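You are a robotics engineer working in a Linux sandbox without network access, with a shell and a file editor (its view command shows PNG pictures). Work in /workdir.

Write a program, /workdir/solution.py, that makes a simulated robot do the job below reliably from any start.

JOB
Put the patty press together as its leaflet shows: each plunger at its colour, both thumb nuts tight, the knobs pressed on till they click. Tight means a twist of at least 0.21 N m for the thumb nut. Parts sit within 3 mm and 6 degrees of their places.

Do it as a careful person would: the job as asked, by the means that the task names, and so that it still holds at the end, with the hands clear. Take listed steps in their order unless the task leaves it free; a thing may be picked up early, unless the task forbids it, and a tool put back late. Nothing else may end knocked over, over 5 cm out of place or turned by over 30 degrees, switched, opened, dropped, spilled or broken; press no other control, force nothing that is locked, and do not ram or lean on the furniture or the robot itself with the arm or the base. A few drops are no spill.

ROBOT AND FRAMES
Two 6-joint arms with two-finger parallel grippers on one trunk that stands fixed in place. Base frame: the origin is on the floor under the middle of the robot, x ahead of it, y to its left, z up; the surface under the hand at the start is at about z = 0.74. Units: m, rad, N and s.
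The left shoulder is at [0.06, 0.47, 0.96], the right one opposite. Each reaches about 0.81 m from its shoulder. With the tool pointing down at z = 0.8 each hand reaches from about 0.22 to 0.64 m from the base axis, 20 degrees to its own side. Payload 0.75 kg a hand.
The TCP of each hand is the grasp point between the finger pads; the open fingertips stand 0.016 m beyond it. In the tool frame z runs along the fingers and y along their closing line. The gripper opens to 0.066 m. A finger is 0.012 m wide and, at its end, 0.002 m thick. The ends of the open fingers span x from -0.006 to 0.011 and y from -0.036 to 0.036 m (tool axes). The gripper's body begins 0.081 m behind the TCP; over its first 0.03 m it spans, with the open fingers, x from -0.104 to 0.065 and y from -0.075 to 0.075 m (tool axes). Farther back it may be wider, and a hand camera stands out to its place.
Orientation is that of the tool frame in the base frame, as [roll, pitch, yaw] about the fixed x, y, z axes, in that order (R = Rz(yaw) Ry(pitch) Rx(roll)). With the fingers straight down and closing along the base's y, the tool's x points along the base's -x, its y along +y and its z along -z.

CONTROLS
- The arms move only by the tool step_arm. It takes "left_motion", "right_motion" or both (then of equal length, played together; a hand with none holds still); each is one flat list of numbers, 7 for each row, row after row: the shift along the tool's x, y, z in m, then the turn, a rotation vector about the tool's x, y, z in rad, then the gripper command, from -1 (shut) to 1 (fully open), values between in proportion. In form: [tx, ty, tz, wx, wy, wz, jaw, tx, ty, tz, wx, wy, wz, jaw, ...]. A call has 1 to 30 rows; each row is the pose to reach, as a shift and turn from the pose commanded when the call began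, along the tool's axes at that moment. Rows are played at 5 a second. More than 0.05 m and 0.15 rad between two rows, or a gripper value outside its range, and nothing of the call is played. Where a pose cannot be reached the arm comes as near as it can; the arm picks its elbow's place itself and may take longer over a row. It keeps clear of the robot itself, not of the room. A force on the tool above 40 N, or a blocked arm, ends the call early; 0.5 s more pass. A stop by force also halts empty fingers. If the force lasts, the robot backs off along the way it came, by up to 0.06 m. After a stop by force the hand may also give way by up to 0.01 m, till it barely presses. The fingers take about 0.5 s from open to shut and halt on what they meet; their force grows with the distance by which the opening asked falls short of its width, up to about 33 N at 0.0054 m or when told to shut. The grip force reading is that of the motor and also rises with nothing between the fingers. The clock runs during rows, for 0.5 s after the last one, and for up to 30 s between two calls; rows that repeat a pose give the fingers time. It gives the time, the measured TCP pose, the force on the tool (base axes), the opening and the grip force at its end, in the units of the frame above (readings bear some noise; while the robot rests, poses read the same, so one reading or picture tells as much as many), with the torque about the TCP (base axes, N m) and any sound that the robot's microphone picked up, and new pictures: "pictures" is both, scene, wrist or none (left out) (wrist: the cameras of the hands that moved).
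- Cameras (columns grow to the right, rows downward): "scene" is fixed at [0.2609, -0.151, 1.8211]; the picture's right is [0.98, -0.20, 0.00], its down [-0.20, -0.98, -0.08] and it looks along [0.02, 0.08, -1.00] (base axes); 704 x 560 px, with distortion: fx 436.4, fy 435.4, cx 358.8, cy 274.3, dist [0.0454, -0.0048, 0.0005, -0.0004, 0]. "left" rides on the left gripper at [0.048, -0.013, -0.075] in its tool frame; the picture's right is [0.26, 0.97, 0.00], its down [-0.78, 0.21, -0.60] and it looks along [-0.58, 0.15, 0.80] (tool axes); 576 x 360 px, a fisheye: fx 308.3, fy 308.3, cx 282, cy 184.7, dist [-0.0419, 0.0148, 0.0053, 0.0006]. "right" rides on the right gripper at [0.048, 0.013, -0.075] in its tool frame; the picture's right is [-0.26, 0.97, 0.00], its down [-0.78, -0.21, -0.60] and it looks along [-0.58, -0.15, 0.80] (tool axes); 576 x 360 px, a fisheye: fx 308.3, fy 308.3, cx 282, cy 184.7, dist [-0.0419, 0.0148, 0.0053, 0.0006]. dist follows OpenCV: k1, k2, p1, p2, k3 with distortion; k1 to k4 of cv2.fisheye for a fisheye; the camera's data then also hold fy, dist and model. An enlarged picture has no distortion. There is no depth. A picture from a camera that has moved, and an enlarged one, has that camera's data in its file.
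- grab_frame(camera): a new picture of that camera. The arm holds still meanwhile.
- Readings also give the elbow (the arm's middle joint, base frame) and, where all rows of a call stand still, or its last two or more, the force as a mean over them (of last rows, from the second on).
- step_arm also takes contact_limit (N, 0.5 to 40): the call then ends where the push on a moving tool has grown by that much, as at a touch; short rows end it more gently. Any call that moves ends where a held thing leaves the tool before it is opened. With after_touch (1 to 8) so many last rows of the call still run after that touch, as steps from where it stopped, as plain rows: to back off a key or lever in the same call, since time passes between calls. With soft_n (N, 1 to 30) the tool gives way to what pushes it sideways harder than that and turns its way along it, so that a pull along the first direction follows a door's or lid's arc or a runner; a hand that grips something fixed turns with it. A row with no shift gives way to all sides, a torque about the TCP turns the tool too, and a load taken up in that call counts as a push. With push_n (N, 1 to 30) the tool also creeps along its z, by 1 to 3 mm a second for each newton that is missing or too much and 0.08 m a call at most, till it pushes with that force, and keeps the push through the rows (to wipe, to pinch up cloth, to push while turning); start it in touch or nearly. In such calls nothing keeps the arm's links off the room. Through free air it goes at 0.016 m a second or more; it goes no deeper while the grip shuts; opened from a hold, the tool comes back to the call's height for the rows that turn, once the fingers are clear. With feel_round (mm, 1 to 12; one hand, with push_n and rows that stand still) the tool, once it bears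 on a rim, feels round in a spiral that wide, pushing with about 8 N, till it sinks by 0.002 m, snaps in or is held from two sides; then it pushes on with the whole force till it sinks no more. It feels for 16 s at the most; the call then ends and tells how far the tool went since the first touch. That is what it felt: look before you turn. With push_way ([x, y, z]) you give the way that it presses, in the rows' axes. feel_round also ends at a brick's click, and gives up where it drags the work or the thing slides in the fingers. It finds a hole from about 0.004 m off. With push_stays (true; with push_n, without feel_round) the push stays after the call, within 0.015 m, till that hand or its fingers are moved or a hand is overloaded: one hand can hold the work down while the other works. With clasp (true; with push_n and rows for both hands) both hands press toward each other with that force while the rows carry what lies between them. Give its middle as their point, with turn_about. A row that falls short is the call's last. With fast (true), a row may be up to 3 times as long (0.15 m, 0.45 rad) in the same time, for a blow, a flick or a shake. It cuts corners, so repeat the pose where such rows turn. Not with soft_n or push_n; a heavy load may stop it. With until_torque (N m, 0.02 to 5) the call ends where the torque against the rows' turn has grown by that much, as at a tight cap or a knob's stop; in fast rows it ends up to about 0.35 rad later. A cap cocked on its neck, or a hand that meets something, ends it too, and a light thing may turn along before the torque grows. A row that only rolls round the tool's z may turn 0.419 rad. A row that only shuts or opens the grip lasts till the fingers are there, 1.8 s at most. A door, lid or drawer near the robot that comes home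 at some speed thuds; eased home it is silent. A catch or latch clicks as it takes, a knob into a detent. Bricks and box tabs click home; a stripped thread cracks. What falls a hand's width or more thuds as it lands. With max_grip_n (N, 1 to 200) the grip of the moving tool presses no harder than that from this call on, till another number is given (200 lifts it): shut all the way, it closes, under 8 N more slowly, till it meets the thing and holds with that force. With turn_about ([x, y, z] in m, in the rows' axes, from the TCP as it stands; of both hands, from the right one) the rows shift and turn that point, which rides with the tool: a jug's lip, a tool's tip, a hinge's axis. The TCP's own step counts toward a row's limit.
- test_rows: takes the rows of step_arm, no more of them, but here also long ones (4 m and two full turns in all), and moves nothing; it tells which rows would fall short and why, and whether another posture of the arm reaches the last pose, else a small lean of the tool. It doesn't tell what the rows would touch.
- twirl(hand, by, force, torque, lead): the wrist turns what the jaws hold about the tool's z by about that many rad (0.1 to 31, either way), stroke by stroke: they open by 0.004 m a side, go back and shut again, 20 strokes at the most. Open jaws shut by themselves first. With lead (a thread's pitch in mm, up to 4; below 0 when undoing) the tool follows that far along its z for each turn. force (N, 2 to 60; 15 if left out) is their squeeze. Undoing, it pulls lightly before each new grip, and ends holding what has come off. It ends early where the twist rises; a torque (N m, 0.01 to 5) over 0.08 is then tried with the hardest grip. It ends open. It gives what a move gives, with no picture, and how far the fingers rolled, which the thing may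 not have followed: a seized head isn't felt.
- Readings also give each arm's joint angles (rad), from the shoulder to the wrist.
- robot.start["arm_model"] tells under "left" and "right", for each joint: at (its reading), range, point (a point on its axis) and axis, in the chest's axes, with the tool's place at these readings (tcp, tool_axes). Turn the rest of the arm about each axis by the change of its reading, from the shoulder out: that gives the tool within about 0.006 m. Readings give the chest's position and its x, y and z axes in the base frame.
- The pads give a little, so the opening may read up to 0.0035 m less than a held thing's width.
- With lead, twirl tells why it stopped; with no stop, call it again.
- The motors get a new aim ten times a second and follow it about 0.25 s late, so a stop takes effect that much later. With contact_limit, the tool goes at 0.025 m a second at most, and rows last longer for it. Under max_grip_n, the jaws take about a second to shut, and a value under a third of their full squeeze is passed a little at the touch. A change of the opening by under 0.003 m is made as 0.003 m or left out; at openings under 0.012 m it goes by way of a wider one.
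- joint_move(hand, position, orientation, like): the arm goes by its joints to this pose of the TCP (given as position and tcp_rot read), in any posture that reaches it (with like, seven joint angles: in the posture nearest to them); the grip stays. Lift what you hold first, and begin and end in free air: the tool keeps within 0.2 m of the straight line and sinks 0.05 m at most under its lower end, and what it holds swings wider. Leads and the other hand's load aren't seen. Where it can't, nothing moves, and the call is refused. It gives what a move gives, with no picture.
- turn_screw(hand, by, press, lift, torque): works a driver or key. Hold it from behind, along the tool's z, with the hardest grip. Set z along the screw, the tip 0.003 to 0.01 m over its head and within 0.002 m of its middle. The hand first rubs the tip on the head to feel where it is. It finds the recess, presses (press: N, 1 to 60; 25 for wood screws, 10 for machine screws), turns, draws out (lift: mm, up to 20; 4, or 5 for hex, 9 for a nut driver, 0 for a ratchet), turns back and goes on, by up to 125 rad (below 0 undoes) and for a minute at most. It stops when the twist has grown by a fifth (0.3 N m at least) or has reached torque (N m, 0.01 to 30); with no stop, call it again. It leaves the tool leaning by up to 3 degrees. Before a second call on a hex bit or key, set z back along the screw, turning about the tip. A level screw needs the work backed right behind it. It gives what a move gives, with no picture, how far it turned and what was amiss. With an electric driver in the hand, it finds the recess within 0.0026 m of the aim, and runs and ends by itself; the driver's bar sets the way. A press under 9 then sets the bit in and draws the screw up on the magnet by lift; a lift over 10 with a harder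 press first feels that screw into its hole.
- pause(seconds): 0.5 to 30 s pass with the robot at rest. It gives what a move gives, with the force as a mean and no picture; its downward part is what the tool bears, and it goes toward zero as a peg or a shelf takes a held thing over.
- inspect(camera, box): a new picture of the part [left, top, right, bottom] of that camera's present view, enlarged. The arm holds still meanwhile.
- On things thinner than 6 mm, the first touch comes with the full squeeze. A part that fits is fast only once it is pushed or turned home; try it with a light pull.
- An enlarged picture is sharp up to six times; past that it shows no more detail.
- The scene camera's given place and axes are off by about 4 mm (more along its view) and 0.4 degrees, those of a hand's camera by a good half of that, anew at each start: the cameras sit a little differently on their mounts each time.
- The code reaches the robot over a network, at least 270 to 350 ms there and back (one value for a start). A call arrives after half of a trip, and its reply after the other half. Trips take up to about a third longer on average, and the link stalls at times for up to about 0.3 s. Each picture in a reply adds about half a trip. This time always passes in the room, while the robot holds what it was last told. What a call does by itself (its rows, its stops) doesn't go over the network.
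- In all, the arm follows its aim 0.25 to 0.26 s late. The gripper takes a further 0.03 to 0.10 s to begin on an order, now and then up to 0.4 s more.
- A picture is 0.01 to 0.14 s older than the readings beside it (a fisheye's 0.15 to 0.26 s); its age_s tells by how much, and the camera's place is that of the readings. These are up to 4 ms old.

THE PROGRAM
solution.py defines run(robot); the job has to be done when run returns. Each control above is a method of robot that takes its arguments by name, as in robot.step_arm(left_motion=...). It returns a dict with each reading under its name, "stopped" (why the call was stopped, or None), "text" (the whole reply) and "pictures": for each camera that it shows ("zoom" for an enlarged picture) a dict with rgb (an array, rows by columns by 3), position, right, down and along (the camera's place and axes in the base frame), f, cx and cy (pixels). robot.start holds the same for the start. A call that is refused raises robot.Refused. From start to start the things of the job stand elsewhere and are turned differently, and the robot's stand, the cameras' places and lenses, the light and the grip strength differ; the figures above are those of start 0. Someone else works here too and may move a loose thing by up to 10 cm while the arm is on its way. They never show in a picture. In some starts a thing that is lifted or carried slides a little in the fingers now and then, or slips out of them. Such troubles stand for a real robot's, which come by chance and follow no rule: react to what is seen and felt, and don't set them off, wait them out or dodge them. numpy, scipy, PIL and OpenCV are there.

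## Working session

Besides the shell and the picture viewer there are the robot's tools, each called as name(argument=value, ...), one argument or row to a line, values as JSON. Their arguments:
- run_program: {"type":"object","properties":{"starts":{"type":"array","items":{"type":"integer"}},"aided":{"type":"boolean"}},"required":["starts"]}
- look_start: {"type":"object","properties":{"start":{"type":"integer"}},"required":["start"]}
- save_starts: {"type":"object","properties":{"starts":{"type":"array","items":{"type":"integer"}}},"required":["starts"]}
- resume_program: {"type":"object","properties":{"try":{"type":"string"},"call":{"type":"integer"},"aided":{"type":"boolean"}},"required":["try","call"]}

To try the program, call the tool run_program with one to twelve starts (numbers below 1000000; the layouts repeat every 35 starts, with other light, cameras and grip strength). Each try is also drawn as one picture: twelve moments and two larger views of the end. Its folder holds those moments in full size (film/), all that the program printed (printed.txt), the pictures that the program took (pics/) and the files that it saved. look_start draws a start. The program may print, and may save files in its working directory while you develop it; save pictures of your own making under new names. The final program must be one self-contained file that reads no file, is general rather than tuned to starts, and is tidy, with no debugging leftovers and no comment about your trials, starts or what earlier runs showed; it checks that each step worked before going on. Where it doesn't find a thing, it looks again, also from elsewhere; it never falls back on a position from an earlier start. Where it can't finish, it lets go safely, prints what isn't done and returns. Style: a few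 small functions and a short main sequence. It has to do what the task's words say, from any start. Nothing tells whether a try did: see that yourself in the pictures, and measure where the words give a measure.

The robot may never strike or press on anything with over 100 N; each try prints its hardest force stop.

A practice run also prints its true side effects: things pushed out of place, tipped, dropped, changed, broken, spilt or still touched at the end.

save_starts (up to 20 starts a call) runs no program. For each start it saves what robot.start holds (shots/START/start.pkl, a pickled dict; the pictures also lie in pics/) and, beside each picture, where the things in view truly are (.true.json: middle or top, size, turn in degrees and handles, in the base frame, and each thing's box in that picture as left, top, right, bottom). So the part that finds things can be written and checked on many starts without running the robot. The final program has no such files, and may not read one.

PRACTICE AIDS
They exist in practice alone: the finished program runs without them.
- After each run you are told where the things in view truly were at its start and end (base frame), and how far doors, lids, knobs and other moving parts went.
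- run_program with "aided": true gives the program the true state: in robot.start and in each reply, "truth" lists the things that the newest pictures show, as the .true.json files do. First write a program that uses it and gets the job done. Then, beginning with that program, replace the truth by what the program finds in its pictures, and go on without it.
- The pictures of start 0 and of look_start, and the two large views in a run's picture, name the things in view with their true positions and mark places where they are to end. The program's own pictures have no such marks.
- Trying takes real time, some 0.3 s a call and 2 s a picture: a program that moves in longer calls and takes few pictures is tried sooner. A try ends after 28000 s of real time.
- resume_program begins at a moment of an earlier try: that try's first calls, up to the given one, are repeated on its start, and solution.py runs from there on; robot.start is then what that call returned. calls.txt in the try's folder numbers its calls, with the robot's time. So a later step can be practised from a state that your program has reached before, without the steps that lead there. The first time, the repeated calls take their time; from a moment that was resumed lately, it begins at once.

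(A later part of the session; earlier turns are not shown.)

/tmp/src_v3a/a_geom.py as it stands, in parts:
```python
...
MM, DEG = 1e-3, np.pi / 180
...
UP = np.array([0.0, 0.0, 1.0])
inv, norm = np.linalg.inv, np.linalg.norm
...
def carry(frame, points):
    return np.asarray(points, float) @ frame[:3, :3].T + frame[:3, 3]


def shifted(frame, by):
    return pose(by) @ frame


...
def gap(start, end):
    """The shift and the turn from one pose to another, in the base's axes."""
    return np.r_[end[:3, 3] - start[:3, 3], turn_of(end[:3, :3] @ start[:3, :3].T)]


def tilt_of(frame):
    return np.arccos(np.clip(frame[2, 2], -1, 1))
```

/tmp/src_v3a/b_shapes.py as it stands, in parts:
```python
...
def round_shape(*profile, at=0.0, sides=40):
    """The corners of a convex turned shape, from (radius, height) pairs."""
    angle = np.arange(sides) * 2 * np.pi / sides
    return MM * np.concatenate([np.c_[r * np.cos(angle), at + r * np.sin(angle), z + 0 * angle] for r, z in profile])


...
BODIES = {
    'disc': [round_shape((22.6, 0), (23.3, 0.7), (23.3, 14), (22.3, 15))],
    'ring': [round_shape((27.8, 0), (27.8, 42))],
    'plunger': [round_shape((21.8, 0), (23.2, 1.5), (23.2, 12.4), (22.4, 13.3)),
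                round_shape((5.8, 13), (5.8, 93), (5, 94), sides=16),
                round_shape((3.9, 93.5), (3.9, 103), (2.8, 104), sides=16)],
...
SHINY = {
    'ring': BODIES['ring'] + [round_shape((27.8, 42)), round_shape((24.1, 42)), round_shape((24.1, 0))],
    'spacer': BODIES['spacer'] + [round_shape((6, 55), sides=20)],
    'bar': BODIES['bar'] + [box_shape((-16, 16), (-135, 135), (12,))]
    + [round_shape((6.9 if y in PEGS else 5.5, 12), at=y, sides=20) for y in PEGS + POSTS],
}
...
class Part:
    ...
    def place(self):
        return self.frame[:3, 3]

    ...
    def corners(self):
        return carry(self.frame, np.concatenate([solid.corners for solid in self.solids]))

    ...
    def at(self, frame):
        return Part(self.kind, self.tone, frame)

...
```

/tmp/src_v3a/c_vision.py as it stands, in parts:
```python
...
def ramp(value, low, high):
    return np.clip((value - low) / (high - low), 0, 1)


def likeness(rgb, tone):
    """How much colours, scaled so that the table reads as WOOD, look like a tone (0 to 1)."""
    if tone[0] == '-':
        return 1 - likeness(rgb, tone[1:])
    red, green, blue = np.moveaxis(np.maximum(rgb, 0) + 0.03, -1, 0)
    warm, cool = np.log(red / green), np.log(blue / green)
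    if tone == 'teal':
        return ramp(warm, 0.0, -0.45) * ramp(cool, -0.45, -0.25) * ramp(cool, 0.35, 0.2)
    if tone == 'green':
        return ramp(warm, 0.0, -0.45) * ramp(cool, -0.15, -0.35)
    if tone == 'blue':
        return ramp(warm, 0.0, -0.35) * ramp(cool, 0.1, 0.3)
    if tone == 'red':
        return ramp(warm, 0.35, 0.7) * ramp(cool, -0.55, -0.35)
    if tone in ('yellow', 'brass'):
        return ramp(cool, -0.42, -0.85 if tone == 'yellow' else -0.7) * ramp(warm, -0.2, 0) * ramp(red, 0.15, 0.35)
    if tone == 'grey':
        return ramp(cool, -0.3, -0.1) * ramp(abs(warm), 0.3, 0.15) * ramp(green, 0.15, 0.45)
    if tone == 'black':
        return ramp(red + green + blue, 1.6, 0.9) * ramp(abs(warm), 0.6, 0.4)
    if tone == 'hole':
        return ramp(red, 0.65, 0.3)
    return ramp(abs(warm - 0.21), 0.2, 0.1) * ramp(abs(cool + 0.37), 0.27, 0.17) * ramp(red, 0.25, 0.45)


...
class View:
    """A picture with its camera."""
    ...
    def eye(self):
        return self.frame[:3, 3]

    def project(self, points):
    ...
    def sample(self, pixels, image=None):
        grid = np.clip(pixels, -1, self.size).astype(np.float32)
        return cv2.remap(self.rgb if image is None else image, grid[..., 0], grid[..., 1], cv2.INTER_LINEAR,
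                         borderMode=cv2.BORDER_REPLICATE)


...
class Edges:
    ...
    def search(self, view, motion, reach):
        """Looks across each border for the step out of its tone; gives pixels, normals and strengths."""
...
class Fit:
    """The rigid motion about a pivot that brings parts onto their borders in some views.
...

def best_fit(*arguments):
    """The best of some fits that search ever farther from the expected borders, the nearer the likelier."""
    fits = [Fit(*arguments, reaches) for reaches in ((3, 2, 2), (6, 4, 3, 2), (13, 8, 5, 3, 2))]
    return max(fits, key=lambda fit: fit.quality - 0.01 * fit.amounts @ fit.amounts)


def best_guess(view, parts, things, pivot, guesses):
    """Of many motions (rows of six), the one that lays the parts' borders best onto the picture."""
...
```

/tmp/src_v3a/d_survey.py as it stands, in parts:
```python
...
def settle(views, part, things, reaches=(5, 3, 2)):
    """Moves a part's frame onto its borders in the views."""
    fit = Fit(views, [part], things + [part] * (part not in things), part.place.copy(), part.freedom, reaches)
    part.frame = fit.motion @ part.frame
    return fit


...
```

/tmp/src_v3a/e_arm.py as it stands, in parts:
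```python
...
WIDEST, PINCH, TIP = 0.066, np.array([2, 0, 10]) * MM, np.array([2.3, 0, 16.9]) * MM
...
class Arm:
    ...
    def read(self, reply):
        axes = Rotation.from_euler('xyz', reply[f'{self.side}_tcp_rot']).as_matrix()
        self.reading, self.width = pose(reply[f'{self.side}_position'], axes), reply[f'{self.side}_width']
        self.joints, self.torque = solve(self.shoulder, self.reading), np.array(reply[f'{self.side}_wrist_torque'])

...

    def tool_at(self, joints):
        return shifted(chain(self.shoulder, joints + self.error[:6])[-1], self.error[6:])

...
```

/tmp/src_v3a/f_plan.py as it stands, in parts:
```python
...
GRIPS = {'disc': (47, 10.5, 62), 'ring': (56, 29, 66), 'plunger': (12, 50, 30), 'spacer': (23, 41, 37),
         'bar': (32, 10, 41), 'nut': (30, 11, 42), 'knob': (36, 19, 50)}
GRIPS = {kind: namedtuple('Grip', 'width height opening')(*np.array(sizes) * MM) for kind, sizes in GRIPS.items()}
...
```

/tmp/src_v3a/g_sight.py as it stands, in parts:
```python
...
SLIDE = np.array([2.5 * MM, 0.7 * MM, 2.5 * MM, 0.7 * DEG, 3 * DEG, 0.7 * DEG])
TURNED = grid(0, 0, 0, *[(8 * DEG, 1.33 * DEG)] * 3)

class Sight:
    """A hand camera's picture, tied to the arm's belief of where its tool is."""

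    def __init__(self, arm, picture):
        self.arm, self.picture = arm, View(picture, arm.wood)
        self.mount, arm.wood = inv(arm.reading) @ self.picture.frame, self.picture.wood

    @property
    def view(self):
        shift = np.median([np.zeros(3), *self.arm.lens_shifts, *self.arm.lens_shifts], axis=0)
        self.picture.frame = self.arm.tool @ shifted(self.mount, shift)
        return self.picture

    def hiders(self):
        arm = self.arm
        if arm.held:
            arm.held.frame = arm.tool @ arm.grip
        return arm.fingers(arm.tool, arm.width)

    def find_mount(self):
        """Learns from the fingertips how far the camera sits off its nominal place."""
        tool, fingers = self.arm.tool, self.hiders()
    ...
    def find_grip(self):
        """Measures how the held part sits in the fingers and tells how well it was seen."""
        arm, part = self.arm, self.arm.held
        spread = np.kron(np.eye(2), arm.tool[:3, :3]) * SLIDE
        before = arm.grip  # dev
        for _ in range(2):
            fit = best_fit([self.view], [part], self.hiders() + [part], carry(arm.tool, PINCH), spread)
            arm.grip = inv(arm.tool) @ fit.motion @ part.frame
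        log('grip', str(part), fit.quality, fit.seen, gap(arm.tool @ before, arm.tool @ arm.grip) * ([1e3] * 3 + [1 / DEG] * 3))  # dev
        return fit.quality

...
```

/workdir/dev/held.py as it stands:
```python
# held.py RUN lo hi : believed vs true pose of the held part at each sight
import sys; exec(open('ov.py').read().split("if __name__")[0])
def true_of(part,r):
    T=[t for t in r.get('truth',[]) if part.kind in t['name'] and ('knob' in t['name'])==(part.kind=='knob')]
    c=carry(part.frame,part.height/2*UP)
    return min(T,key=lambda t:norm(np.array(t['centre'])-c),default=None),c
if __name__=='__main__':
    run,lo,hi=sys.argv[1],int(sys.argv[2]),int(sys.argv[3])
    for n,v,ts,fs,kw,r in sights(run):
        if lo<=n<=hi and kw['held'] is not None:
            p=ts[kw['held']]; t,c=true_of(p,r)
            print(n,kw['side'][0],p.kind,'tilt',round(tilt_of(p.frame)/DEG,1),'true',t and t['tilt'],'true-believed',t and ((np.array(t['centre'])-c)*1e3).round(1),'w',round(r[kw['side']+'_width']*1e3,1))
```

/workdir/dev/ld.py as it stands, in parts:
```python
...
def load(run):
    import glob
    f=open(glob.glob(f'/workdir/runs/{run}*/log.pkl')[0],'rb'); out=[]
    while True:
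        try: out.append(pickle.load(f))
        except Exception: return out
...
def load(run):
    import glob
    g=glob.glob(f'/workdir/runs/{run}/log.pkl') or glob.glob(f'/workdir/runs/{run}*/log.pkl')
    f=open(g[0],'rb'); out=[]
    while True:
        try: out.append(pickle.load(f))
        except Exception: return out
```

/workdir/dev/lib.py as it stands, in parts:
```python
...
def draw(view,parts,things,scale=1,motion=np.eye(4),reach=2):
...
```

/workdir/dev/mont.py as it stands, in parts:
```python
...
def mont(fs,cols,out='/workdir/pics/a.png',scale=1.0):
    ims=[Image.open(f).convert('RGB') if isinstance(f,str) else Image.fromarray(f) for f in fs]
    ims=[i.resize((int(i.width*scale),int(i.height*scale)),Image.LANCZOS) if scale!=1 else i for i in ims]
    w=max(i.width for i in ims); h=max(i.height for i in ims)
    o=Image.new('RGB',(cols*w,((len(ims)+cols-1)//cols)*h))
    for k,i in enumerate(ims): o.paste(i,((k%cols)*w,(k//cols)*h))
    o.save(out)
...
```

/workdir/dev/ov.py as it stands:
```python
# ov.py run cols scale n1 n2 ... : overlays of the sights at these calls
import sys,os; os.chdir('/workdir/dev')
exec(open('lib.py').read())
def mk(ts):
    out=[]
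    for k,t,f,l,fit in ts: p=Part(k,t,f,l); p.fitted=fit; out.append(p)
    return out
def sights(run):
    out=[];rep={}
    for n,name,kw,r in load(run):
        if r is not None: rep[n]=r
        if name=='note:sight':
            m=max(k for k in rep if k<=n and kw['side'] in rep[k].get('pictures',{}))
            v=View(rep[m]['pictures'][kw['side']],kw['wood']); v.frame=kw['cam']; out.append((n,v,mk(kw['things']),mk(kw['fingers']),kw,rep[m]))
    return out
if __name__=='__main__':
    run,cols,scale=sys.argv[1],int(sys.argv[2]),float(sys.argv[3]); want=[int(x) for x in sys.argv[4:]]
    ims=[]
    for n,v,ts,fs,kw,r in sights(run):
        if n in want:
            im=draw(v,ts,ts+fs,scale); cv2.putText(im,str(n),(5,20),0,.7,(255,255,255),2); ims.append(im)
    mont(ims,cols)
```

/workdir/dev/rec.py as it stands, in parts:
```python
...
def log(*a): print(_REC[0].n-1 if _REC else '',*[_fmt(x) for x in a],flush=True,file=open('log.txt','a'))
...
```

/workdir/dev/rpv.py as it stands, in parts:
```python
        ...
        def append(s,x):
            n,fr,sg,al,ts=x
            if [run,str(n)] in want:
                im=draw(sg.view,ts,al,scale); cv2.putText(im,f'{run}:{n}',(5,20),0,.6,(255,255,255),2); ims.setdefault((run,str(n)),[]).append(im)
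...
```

View /workdir/pics/a.png

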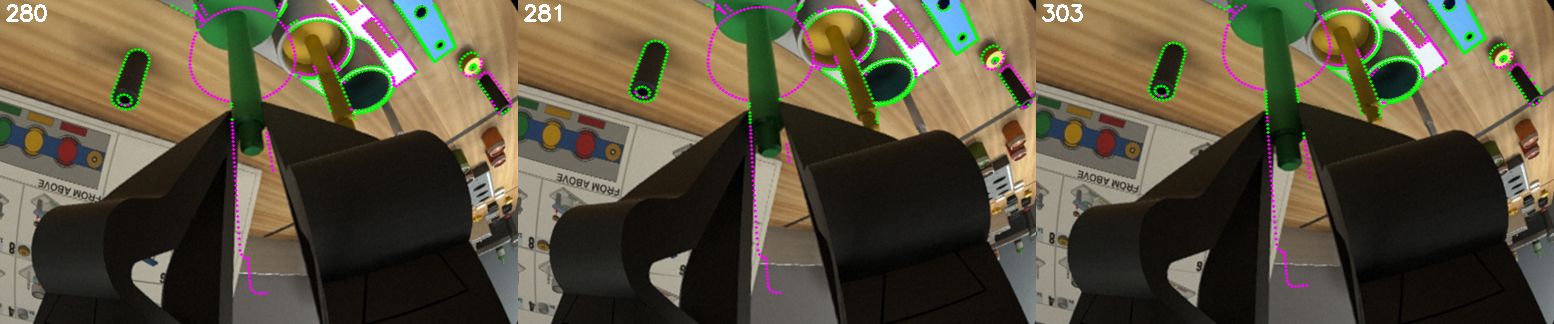

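```bash
cd /workdir/dev; cat > t_slide.py <<'E'
exec(open('held.py').read().split("if __name__=='__main__':\n    run,lo")[0])
import glob,collections
for d in sorted(glob.glob('/workdir/runs/018*')+glob.glob('/workdir/runs/022*')):
    run=os.path.basename(d); Q={}
    for l in open(d+'/log.txt'):
        if ' grip ' in l:
            import re; Q.setdefault(int(l.split()[0]),[]).append(float(re.search(r' ([\d.]+) \[',l).group(1)))
    last=None; rows=[]
    for n,v,ts,fs,kw,r in sights(run):
        if kw['held'] is None: last=None; continue
        if last==kw['held']: continue
        last=kw['held']; p=ts[last]; t,c=true_of(p,r)
        if t: rows.append((n,p.kind,min(Q.get(n,[9])),(np.array(t['centre'])-c)*1e3,t['tilt']-tilt_of(p.frame)/DEG,carry(inv(p.frame)@kw['tool'],PINCH)[2]*1e3-GRIPS[p.kind].height*1e3))
    med=np.median([r[3] for r in rows],0)
    print(run,len(rows),'; '.join(f"{n} {k} q{q:.2f} d{(dd-med).round().astype(int)} t{dt:.0f} s{s:.0f}" for n,k,q,dd,dt,s in rows if q<.55 or norm(dd-med)>5 or abs(dt)>5 or abs(s)>4))
E
python t_slide.py
```

```text
018_start0 5 
018_start10 15 565 nut q0.67 d[ 1 -1  4] t175 s8
018_start11 20 371 nut q0.56 d[-114  305 -117] t-1 s1
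018_start12 10 203 plunger q0.82 d[ 0  0 -1] t0 s13
018_start2 7 
018_start3 20 312 nut q0.74 d[-165  231 -119] t-0 s-0
018_start4 0 
018_start5 19 547 nut q0.86 d[  1 238 -40] t-0 s-0; 807 knob q0.84 d[-8 -4 -1] t-1 s0; 872 knob q0.83 d[-5 -5 -1] t-1 s-0
018_start6 17 500 nut q0.93 d[  2 236 -37] t-0 s1
018_start7 3 
018_start8 10 
018_start9 15 508 nut q0.92 d[ -1 239 -37] t-0 s-0
022_start1 17 147 ring q0.23 d[  0  -1 -18] t-2 s-1
022_start11 20 94 ring q0.41 d[-1  0 -3] t-5 s4; 280 plunger q0.02 d[ -1   1 -44] t-1 s-0
022_start3 20 153 ring q0.52 d[-2 -1  3] t-3 s-6
022_start4 23 
022_start8 19 
022_start9 18 162 ring q0.80 d[-1 -1  1] t-0 s6; 289 spacer q0.52 d[  0   0 -12] t0 s2
numpy/_core/fromnumeric.py:3860: RuntimeWarning: Mean of empty slice.
  return _methods._mean(a, axis=axis, dtype=dtype,
numpy/_core/_methods.py:144: RuntimeWarning: invalid value encountered in scalar divide
  ret = ret.dtype.type(ret / rcount)
```

```bash
cd /workdir/dev; awk '$1>=500 && $1<=700' ../runs/022_start4/log.txt | grep -E "plan|lower|grip|MISSED|placed|refit" | cut -c1-135 | awk '/grip/{g++; if(g>4 && g%8) next} {print}' | head -64
```

```text
510 plan bar 3.25 [[left 36.00 36.00 [1.60 1.69] [0.87 1.33]] [right 28.00 28.00 [1.41 -1.52] [0.97 -1.31]]] 
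512 refit bar 0.99 [-0.06 -0.06 0.00 0.00 0.00 -0.05]
514 refit bar 1.00 [-0.00 -0.26 0.00 0.00 0.00 0.03]
515 refit bar 0.97 [-0.10 -0.05 0.00 0.00 0.00 -0.06]
515 refit bar 0.99 [-0.04 -0.01 0.00 0.00 0.00 0.07]
529 grip bar 0.94 [291] [0.90 0.19 -2.15 0.86 -0.55 0.02]
529 grip bar 0.96 [304] [-1.09 0.52 0.74 0.66 -0.35 0.22]
530 grip bar 0.93 [291] [0.52 -0.15 -0.37 0.23 -0.14 0.19]
530 grip bar 0.96 [305] [0.46 -0.01 0.56 0.31 -0.14 -0.16]
536 lower 61.00 [[1.47 1.64 61.35] [1.67 -0.61 64.68]]
537 lower 57.00 [[1.77 0.51 57.07] [1.87 -1.63 60.29]]
538 lower 45.00 [[4.04 0.60 55.76] [4.18 -1.47 55.09]]
540 grip bar 0.96 [306] [-0.13 0.21 0.62 0.21 0.15 0.01]
546 lower 52.76 [[0.23 0.50 53.04] [0.89 -1.80 53.62]]
547 lower 48.76 [[0.57 1.06 49.85] [1.27 -1.17 50.79]]
548 lower 36.76 [[-0.42 1.00 37.15] [-0.14 -1.20 37.90]]
549 lower 24.76 [[1.03 0.28 28.83] [1.45 -1.32 27.62]]
557 lower 25.83 [[0.41 0.25 24.98] [0.21 -0.60 25.09]]
558 lower 21.83 [[1.20 0.52 22.65] [1.06 -0.59 23.13]]
559 lower 9.83 [[0.13 0.34 10.86] [0.10 -0.73 11.22]]
560 lower -1.50 [[1.57 0.04 11.12] [1.99 -0.65 9.39]]
562 grip bar 0.83 [312] [-0.22 -0.62 -0.62 -0.38 -0.10 0.02]
568 lower 8.12 [[1.37 0.18 13.27] [0.61 -0.91 11.38]]
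573 lower 10.27 [[-0.06 0.52 14.35] [-0.26 -0.23 12.19]]
575 grip bar 0.83 [319] [0.26 0.05 -0.04 0.08 0.05 -0.05]
581 lower 11.35 [[1.85 0.17 14.36] [1.69 0.07 14.47]]
582 lower 7.35 [[1.52 0.14 11.38] [1.70 -0.03 10.48]]
590 lower 8.38 [[1.05 1.38 9.72] [1.24 0.33 10.83]]
591 lower 4.38 [[2.03 1.12 10.41] [2.17 0.30 10.75]]
593 grip bar 0.84 [320] [-0.06 0.18 0.38 0.31 0.04 0.02]
599 lower 7.75 [[-0.23 -1.76 10.85] [0.59 -2.12 8.53]]
600 lower 3.75 [[0.22 -1.85 9.90] [0.71 -1.97 8.67]]
607 lower 6.90 [[0.19 0.47 10.32] [-0.08 -0.46 10.68]]
608 lower 2.90 [[0.59 0.41 10.66] [0.11 -0.41 10.82]]
610 grip bar 0.85 [323] [0.22 0.60 0.49 0.31 -0.03 -0.03]
616 lower 7.82 [[1.52 -0.14 13.04] [2.06 -0.55 10.32]]
624 lower 10.04 [[1.56 0.43 14.31] [1.77 -0.11 13.07]]
626 grip bar 0.87 [327] [-0.58 -0.01 -0.37 -0.06 -0.14 0.13]
632 lower 11.31 [[0.22 -0.39 15.45] [-0.39 -0.96 12.12]]
633 MISSED the bar does not go on
639 lower 9.00 [[0.77 -0.54 10.89] [0.48 0.93 8.84]]
640 lower 5.00 [[0.09 -0.44 5.79] [-0.28 0.74 4.34]]
641 lower -1.50 [[1.60 -0.31 1.07] [1.53 1.20 1.08]]
658 plan bar 4.88 [[left 36.00 36.00 [1.62 1.71] [0.90 1.35]] [right 32.00 32.00 [1.44 -1.66] [1.06 -1.41]]] 
660 refit bar 0.99 [-0.09 -0.10 0.00 0.00 0.00 -0.07]
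662 refit bar 0.99 [0.02 -0.04 0.00 0.00 0.00 0.02]
663 refit bar 0.97 [-0.08 -0.05 0.00 0.00 0.00 -0.05]
663 refit bar 0.98 [0.00 -0.02 0.00 0.00 0.00 0.07]
682 lower 61.00 [[0.70 1.04 61.15] [0.84 -0.66 61.56]]
683 lower 57.00 [[0.13 0.80 56.40] [0.60 -0.55 57.09]]
684 lower 45.00 [[-0.04 0.56 44.36] [0.02 -0.76 45.35]]
685 lower 33.00 [[0.91 0.10 29.45] [0.85 -1.15 32.74]]
686 lower 21.00 [[-0.10 1.75 21.84] [0.28 0.55 24.61]]
687 lower 9.00 [[1.32 1.45 9.91] [1.39 0.32 13.83]]
689 grip bar 0.82 [290] [0.31 0.07 -0.01 -0.02 0.02 0.01]
694 lower 10.83 [[1.34 0.16 11.71] [0.93 -0.28 12.54]]
695 lower 6.83 [[0.96 0.29 9.27] [1.16 -0.33 8.98]]
696 lower -1.50 [[1.01 0.85 2.54] [0.66 0.39 4.13]]
698 refit bar 0.98 [0.15 -0.09 -0.01 -0.04 -0.04 0.00]
698 refit bar 0.99 [0.12 0.32 -0.00 0.11 0.04 -0.00]
698 placed bar [0.00 0.00 4.13] 0.99 true [0.571, -0.025, 0.815] tilt 0 yaw -90.0
```

```bash
cd /workdir
cd dev; cat > mk_sights.py <<'E'
exec(open('held.py').read().split("if __name__=='__main__':\n    run,lo")[0])
import glob,pickle
H=[];N=[]
for d in sorted(sum([glob.glob('/workdir/runs/'+p) for p in sys.argv[1:]],[])):
    run=os.path.basename(d); last=None
    for n,v,ts,fs,kw,r in sights(run):
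        item=(run,n,v.lens,kw,r[kw['side']+'_width'])
        if kw['held'] is not None and last!=kw['held']: H.append(item)
        if any(t.kind=='nut' and norm(t.place-v.eye)<.2 and norm(t.place-kw['tool'][:3,3])<.09 for t in ts) and (kw['held'] is None or last!=kw['held']): N.append(item)
        last=kw['held']
pickle.dump((H,N),open('/tmp/sights.pkl','wb')); print(len(H),len(N))
E
python mk_sights.py '018_*' '020_*' '022_*'
cat > t_nut.py <<'E'
exec(open('ov.py').read().split("if __name__")[0])
import pickle
H,N=pickle.load(open('/tmp/sights.pkl','rb'))
NUT=BODIES['nut']+[round_shape((14.75,15)),round_shape((4.3,15),sides=20)]
R=[]
for run,n,lens,kw,w in N:
    v=View(lens,kw['wood']); v.frame=kw['cam']; ts=mk(kw['things']); fs=mk(kw['fingers'])
    nut=min((t for t in ts if t.kind=='nut'),key=lambda t:norm(t.place-kw['tool'][:3,3])); f0=nut.frame; out=[]
    for mode in (0,1,2):
        SHINY.pop('nut',None)
        if mode: SHINY['nut']=NUT if mode==1 else NUT[:2]
        res=[]
        for off in ((0,0,0),(2.5,1,0),(-1.5,-2.5,0)):
            nut.frame=shifted(f0,np.array(off)*MM); q=settle([v],nut,ts+fs,(10,6,3,2)).quality; res.append((q,norm(nut.place-f0[:3,3])*1e3))
        nut.frame=shifted(f0,(.016,.02,0)); qf=settle([v],nut,ts+fs,(10,6,3,2)).quality
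        out+=[min(q for q,_ in res),max(e for _,e in res),qf]
    R.append([kw['held'] is not None,nut.fitted]+out)
R=np.array(R,float)
for name,m in (('held',R[:,0]>0),('fitted',(R[:,1]>0)&(R[:,0]==0)),('table',(R[:,1]==0)&(R[:,0]==0))):
    print(name,m.sum())
    for k in range(3): print('  mode',k,'q',np.percentile(R[m,2+3*k],[0,5,25,50]).round(2),'err',np.percentile(R[m,3+3*k],[50,75,95,100]).round(1),'false q',np.percentile(R[m,4+3*k],[50,95,100]).round(2))
E
export OMP_NUM_THREADS=1; python t_nut.py
```

```text
265 223
held 30
  mode 0 q [0.   0.25 0.69 0.8 ] err [0.2 0.5 1.9 2.9] false q [0.   0.11 0.16]
  mode 1 q [0.   0.36 0.86 0.91] err [0.3 0.4 2.  3.8] false q [0.21 0.43 0.54]
  mode 2 q [0.   0.38 0.88 0.9 ] err [0.3 0.4 1.9 3.8] false q [0.22 0.43 0.54]
fitted 99
  mode 0 q [0.28 0.32 0.61 0.76] err [0.4 0.7 2.7 3.5] false q [0.   0.02 0.11]
  mode 1 q [0.43 0.58 0.9  0.96] err [0.4 0.7 2.8 3. ] false q [0.19 0.35 0.39]
  mode 2 q [0.51 0.6  0.89 0.96] err [0.4 0.7 2.8 2.9] false q [0.19 0.34 0.38]
table 94
  mode 0 q [0.   0.48 0.85 0.98] err [0.1 0.3 1.9 2.9] false q [0.   0.09 0.16]
  mode 1 q [0.   0.43 0.87 0.94] err [0.1 0.3 2.3 3. ] false q [0.12 0.26 0.62]
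  mode 2 q [0.   0.43 0.86 0.94] err [0.1 0.3 2.4 3.1] false q [0.13 0.27 0.62]
```

```bash
cd /workdir/dev; cat > tmp1.py <<'E'
exec(open('ov.py').read().split("if __name__")[0])
import pickle
H,N=pickle.load(open('/tmp/sights.pkl','rb')); ims=[];seen=set()
for run,n,lens,kw,w in N:
    v=View(lens,kw['wood']); v.frame=kw['cam']; ts=mk(kw['things']); fs=mk(kw['fingers'])
    nut=min((t for t in ts if t.kind=='nut'),key=lambda t:norm(t.place-kw['tool'][:3,3]))
    q=settle([v],nut,ts+fs,(10,6,3,2)).quality
    if q<.55 and (run,n//40) not in seen:
        seen.add((run,n//40))
        px=v.project(carry(nut.frame,round_shape((11,15),sides=12))); c=np.median(v.sample(px[None])[0],0); raw=np.median(v.sample(px[None],lens['rgb'])[0],0)
        print(run,n,kw['held'] is not None,round(q,2),c.round(2),raw,v.wood)
        im=draw(v,[nut],ts+fs,2); x,y=(px.mean(0)*2).astype(int); ims.append(np.pad(im,((130,130),(130,130),(0,0)))[y:y+260,x:x+260].copy())
mont(ims[:12],6)
E
python tmp1.py
```

```text
018_start10 554 False 0.48 [0.8  0.63 0.25] [130.5  87.5  30. ] [163. 112.  69.]
018_start10 792 False 0.31 [0.83 0.64 0.27] [147.5 100.5  37. ] [178. 126.  79.]
018_start10 805 False 0.35 [0.84 0.65 0.27] [157. 107.  40.] [187. 133.  84.]
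018_start10 844 False 0.39 [0.82 0.64 0.26] [130.  88.  31.] [158. 111.  70.]
018_start10 883 False 0.38 [0.86 0.66 0.28] [149.5 101.   36.5] [175. 124.  78.]
018_start11 312 False 0.0 [0.97 0.81 0.6 ] [142.5 111.5  72.5] [148. 112.  71.]
018_start11 379 False 0.52 [1.49 1.53 1.2 ] [237.  246.  181.5] [160. 130.  88.]
018_start2 27 True 0.0 [0.14 0.14 0.11] [20.5 20.  20. ] [149. 122.  96.]
018_start8 28 True 0.0 [0.24 0.24 0.23] [36.5 35.  33.5] [150. 118.  86.]
022_start11 538 False 0.0 [0.99 0.83 0.61] [154.5 121.   78. ] [156. 118.  74.]
022_start11 579 False 0.52 [1.5  1.52 1.18] [238.5 247.  181.5] [159. 131.  89.]
022_start11 600 False 0.54 [1.4  1.38 1.21] [255. 255. 211.] [182. 149. 101.]
022_start11 767 False 0.38 [1.46 1.45 1.2 ] [254.5 255.  198.5] [174. 142.  96.]
022_start11 949 False 0.53 [0.58 0.46 0.18] [104.   78.5  28. ] [179. 138.  90.]
022_start3 549 False 0.55 [1.57 1.42 0.82] [248.  222.5 127.5] [158. 127.  90.]
022_start4 958 False 0.52 [1.73 1.65 1.02] [239.  231.  145.5] [138. 113.  83.]
022_start4 1119 False 0.5 [1.72 1.64 0.96] [238.5 226.5 139.5] [138. 112.  84.]
```

View /workdir/pics/a.png

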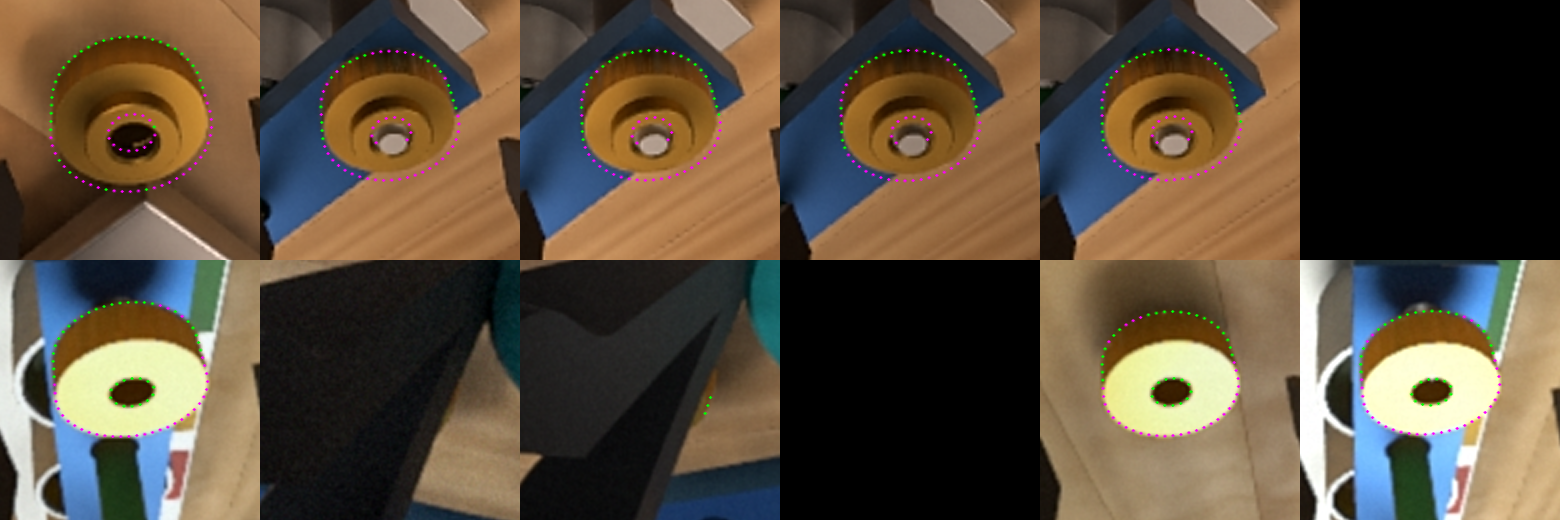

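```bash
cd /workdir; cat > dev/ed.py <<'E'
def sub(f,a,b):
    f='/workdir/src/'+f; s=open(f).read(); assert s.count(a)==1,(f,s.count(a),a); open(f,'w').write(s.replace(a,b))
E
cd dev; python - <<'E'
from ed import sub
sub('c_vision.py',"""    if tone in ('yellow', 'brass'):
        return ramp(cool, -0.42, -0.85 if tone == 'yellow' else -0.7) * ramp(warm, -0.2, 0) * ramp(red, 0.15, 0.35)
""","""    if tone == 'yellow':
        return ramp(cool, -0.42, -0.85) * ramp(warm, -0.2, 0) * ramp(red, 0.15, 0.35)
    if tone == 'brass':
        glare = ramp(green, 1.15, 1.3) * ramp(cool, -0.03, -0.12)
        return np.maximum(glare, ramp(cool, -0.42, -0.7) * ramp(warm, -0.2, 0) * ramp(red, 0.15, 0.35))
""")
sub('c_vision.py',"""def best_fit(*arguments):
    \"\"\"The best of some fits that search ever farther from the expected borders, the nearer the likelier.\"\"\"
    fits = [Fit(*arguments, reaches) for reaches in ((3, 2, 2), (6, 4, 3, 2), (13, 8, 5, 3, 2))]
    return max(fits, key=lambda fit: fit.quality - 0.01 * fit.amounts @ fit.amounts)


""","")
sub('g_sight.py',"""        \"\"\"Measures how the held part sits in the fingers and tells how well it was seen.\"\"\"
        arm, part = self.arm, self.arm.held
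        spread = np.kron(np.eye(2), arm.tool[:3, :3]) * SLIDE
        before = arm.grip  # dev
        for _ in range(2):
            fit = best_fit([self.view], [part], self.hiders() + [part], carry(arm.tool, PINCH), spread)
            arm.grip = inv(arm.tool) @ fit.motion @ part.frame
""","""        \"\"\"Measures how the held part sits in the fingers, through which it may have slid down; tells how well it was seen.\"\"\"
        def trial(drop, reaches):
            guess = part.at(shifted(part.frame, -drop * UP))
            fit = Fit([self.view], [guess], fingers + [guess], carry(arm.tool, PINCH), spread, reaches)
            score = fit.support @ fit.seen / (fit.seen.sum() + 30) - 0.01 * fit.amounts @ fit.amounts - 0.04 * (drop > 0)
            return score, fit, fit.motion @ guess.frame
        arm, part = self.arm, self.arm.held
        spread = np.kron(np.eye(2), arm.tool[:3, :3]) * SLIDE
        before = arm.grip  # dev
        for drops in (np.arange(0, arm.slack + 4 * MM, 4 * MM), [0]):
            fingers = self.hiders()
            _, fit, frame = max((trial(*way) for way in product(drops, REACHES)), key=lambda entry: entry[0])
            arm.grip = inv(arm.tool) @ frame
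""")
sub('g_sight.py',"TURNED =","REACHES = ((3, 2, 2), (6, 4, 3, 2), (13, 8, 5, 3, 2))\nTURNED =")
sub('e_arm.py',"""    def tool_at(self, joints):
""","""    @property
    def slack(self):
        \"\"\"How far the held part could slide down and still be held.\"\"\"
        return max(0, self.held.at(self.tool @ self.grip).corners[:, 2].max() - carry(self.tool, TIP)[2])

    def tool_at(self, joints):
""")
E
cat > t_grip.py <<'E'
exec(open('ov.py').read().split("if __name__")[0])
import pickle,time
H,N=pickle.load(open('/tmp/sights.pkl','rb'))
class FA(Arm):
    def __init__(s): pass
    tool=None
class FS(Sight):
    def __init__(s): pass
    view=None
def setup(item):
    run,n,lens,kw,w=item
    v=View(lens,kw['wood']); v.frame=kw['cam']; ts=mk(kw['things']); a=FA(); a.tool,a.held,a.grip,a.width=kw['tool'],ts[kw['held']],kw['grip'],w
    s=FS(); s.arm,s.view=a,v; return s
if __name__=='__main__':
  R={}; rng=np.random.default_rng(0); k=int(sys.argv[1])
  for item in H[k::2]:
    s=setup(item); a=s.arm; f0=a.tool@a.grip; t=time.time(); q=s.find_grip(); t=time.time()-t; f1=a.tool@a.grip; d=gap(f0,f1)
    if norm(d[:3])>.002 or q<.5: print(item[0],item[1],a.held.kind,'q%.2f'%q,(d*([1e3]*3+[1/DEG]*3)).round(1),'slack',round(a.slack*1e3),'tilt',round(tilt_of(f1)/DEG))
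    up=rng.uniform(.3,1)*min(.02,a.slack); a.grip=inv(a.tool)@shifted(f1,up*UP+rng.normal(0,.7*MM,3)); s.find_grip(); e=gap(f1,a.tool@a.grip)
    R.setdefault(a.held.kind,[]).append((q,norm(e[:3])*1e3,t))
  for kind,r in R.items(): r=np.array(r); print(kind,len(r),'q',np.percentile(r[:,0],[0,10,50]).round(2),'recover err',np.percentile(r[:,1],[50,90,100]).round(1),'t',r[:,2].mean().round(2))
E
export OMP_NUM_THREADS=1; python t_grip.py 0 > /tmp/g0.txt 2>&1 & python t_grip.py 1; wait; cat /tmp/g0.txt; python t_nut.py | grep -E "mode 0|^[a-z]"
```

```text
020_start6 84 disc q0.19 [-2.1  0.9 -0.3 -0.1  1.2  0. ] slack 17 tilt 178
022_start1 147 ring q0.79 [  0.4  -0.6 -18.3   1.6   1.6  -0.1] slack 3 tilt 0
022_start11 280 plunger q0.94 [  0.   -1.3 -44.2  -1.6   0.6  -0. ] slack 17 tilt 1
022_start4 178 ring q0.74 [ 3.1 -0.1  2.8  0.2 -2.5 -0.1] slack 21 tilt 1
022_start9 289 spacer q0.79 [ -0.1  -0.1 -12.7  -0.4  -0.3   0. ] slack 6 tilt 1
disc 34 q [0.19 0.74 0.83] recover err [0.  0.2 2.6] t 0.16
ring 24 q [0.63 0.65 0.77] recover err [0.  0.1 0.2] t 0.33
plunger 22 q [0.81 0.82 0.89] recover err [0.  0.1 0.3] t 0.6
spacer 14 q [0.73 0.76 0.87] recover err [0.  0.1 0.2] t 0.23
bar 10 q [0.86 0.88 0.93] recover err [0. 0. 0.] t 0.23
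nut 12 q [0.68 0.8  0.86] recover err [0.1 0.2 0.3] t 0.16
knob 16 q [0.78 0.8  0.87] recover err [0.  0.1 0.2] t 0.16
020_start13 75 disc q0.30 [-0.  0. -0.  0. -0. -0.] slack 16 tilt 180
022_start11 94 ring q0.71 [ 1.9 -0.7 -3.  -1.5 -6.8  0.1] slack 11 tilt 1
022_start11 473 spacer q0.92 [ 1.1  1.5 -1.5  2.7 -2.  -0.1] slack 18 tilt 2
disc 36 q [0.3  0.76 0.84] recover err [0.  0.1 0.6] t 0.15
ring 22 q [0.53 0.63 0.7 ] recover err [0.  1.5 2.6] t 0.31
plunger 24 q [0.74 0.8  0.87] recover err [0.  0.1 0.2] t 0.57
spacer 14 q [0.73 0.82 0.9 ] recover err [0.  0.1 0.1] t 0.24
nut 12 q [0.74 0.75 0.85] recover err [0.1 0.4 0.6] t 0.14
knob 22 q [0.75 0.76 0.85] recover err [0.1 0.1 0.3] t 0.18
bar 3 q [0.89 0.9  0.93] recover err [0. 0. 0.] t 0.2
held 30
  mode 0 q [0.   0.29 0.76 0.81] err [0.2 0.4 1.9 2.9] false q [0.   0.09 0.12]
fitted 99
  mode 0 q [0.28 0.32 0.74 0.83] err [0.4 0.7 2.7 3.5] false q [0.   0.04 0.11]
table 94
  mode 0 q [0.   0.51 0.92 0.98] err [0.1 0.3 1.9 2.9] false q [0.   0.09 0.16]
```

```bash
cd /workdir/dev; grep -E "TOPPLE|RIGHT|EXPECT|FOUND|placed|MISSED" ../runs/020_start6/log.txt | cut -c1-170 | head -22; python - <<'E'
exec(open('ov.py').read().split("if __name__")[0])
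ims=[]
for run,want in (('020_start6',(77,84,85)),('020_start13',(68,75,76))):
    S=sights(run); k=[i for i,s in enumerate(S) if s[0]==want[1]][0]
    for n,v,ts,fs,kw,r in (S[k-1],S[k],S[k+2]):
        im=draw(v,ts,ts+fs,.9); cv2.putText(im,str(n),(5,20),0,.7,(255,255,255),2); ims.append(im)
mont(ims,3)
E
```

```text
33 TOPPLE disc 90 5.96 [[left 36.00 54.00]]
60 placed disc [0.00 0.00 1.66] 0.89 true [0.262, 0.507, 0.764] tilt 90 yaw 0.0
71 EXPECT disc 90.00 [271.93 504.49 763.30] [0.01 1.00 -0.00] true [0.262, 0.507, 0.764] tilt 90 yaw 0.0
71    FOUND 90.00 [262.00 498.10 763.30] [-0.02 1.00 0.00]
71 TOPPLE disc 180 9.27 [[left 42.00 48.00]]
93 placed disc [0.00 0.00 4.45] 0.72 true [0.325, 0.3, 0.753] tilt 179 yaw -78.0
104 EXPECT disc 180.00 [325.71 296.26 755.00] [0.00 -0.00 -1.00] true [0.325, 0.3, 0.753] tilt 179 yaw -78.0
104    FOUND 180.00 [325.20 301.27 755.00] [0.00 0.00 -1.00]
104 RIGHT disc 19.99 [[left 32.00 58.00]]
229 MISSED the disc does not go on
247 TOPPLE ring 90 3.46 [[right 48.00 42.00]]
268 placed ring [0.00 0.00 -0.25] 0.71 true [0.292, -0.045, 0.768] tilt 90 yaw -150.0
279 EXPECT ring 90.00 [281.10 -27.03 767.80] [0.50 -0.87 0.00] true [0.292, -0.045, 0.768] tilt 90 yaw -150.0
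279    FOUND 90.00 [281.17 -27.14 767.80] [0.50 -0.87 0.00]
279 RIGHT ring 4.14 [[right 42.00 48.00]]
280 MISSED stopped in row 10 (left hand): the force on the tool passed its limit at 41 N (the readings are from after the stop); the commanded pose is now the measured on
294 TOPPLE plunger 102 8.06 [[left 52.00 50.00]]
```

View /workdir/pics/a.png

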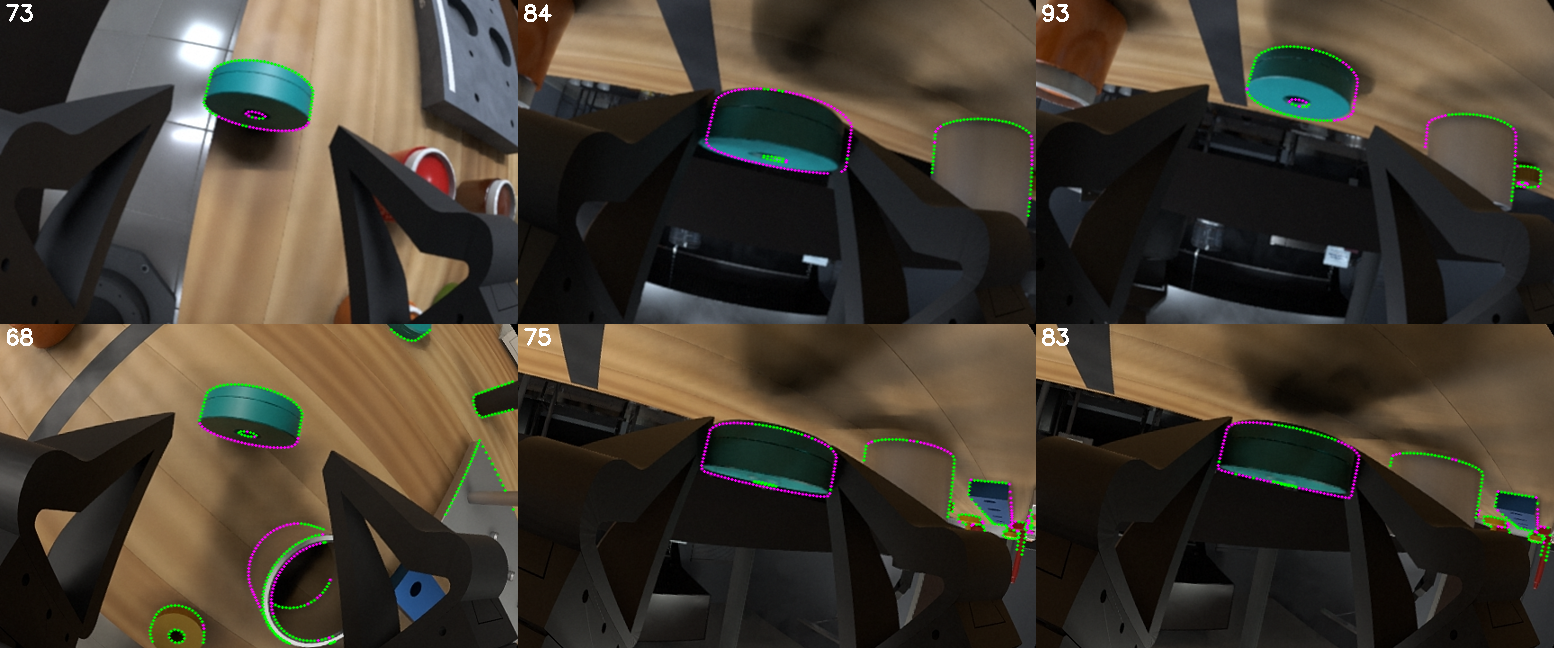

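```bash
cd /workdir/dev; cat > tmp1.py <<'E'
exec(open('ov.py').read().split("if __name__")[0])
ims=[]
def ratio(v,p):
    g=lambda r:v.sample(v.project(carry(p.frame,np.concatenate([round_shape((x,z),sides=16) for x in r])))[None])[0].sum(1)
    z=0 if p.frame[2,2]<0 else p.height/MM
    return np.percentile(g((1,2,3,4)),20)/np.median(g((7,8,9)))
for run in ('020_start6','020_start13'):
    L=load(run); V=[]
    for n,name,kw,r in L:
        if name=='grab_frame': whole=View(r['pictures']['scene']); V=[]
        if name=='inspect': V.append(View(r['pictures']['zoom'],whole.wood))
        if name=='note:map' and V:
            ts=mk(kw['things'])
            for p in ts:
                if p.kind=='disc':
                    v=max(V,key=lambda v:np.minimum(v.project(p.place),v.size-v.project(p.place)).min())
                    rr=ratio(v,p)
                    if not p.lying and (rr<.9 or p.frame[2,2]<0 or norm(p.place[:2]-(.325,.3))<.03) and len(ims)<4:
                        print(run,n,p.place.round(3),round(tilt_of(p.frame)/DEG),round(rr,2))
                        x,y=(v.project(p.place)*3).astype(int); im=cv2.resize(v.lens['rgb'],None,fx=3,fy=3,interpolation=cv2.INTER_CUBIC); ims.append(np.pad(im,((150,150),(150,150),(0,0)))[y:y+300,x:x+300].copy())
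    print([(n,s[1].kind,round(tilt_of(s[1].frame)/DEG),round(ratio(v,s[1]),2)) for n,v,ts,fs,kw,r in sights(run) if kw['held'] is None for s in [min(((norm(t.place-kw['tool'][:3,3]),t) for t in ts),key=lambda x:x[0])] if s[0]<.08 and s[1].kind=='disc' and not s[1].lying])
mont(ims,4)
E
python tmp1.py; grep -E "EXPECT|FOUND" ../runs/020_start13/log.txt | head -6 | cut -c1-150
```

```text
020_start6 104 [0.325 0.301 0.755] 180 0.16
020_start6 247 [0.466 0.319 0.74 ] 0 0.1
020_start6 247 [0.285 0.322 0.755] 180 0.14
020_start6 279 [0.285 0.322 0.755] 180 0.15
[(37, 'disc', 0, np.float32(0.99)), (38, 'disc', 0, np.float32(0.99)), (93, 'disc', 180, np.float32(0.33)), (106, 'disc', 180, np.float32(0.11)), (107, 'disc', 180, np.float32(0.11))]
[(35, 'disc', 0, np.float32(0.99)), (36, 'disc', 0, np.float32(0.99)), (102, 'disc', 180, np.float32(0.54))]
65 EXPECT disc 90.00 [391.43 328.39 763.30] [0.87 0.50 -0.00] true [0.384, 0.346, 0.764] tilt 90 yaw -60.0
65    FOUND 90.00 [385.36 332.18 763.30] [0.86 0.51 0.00]
113 EXPECT disc 180.00 [335.53 346.67 755.00] [0.00 0.00 -1.00] true [0.328, 0.358, 0.747] tilt 180 yaw -53.0
113    FOUND 0.00 [335.13 347.80 740.00] [0.00 0.00 1.00]
```

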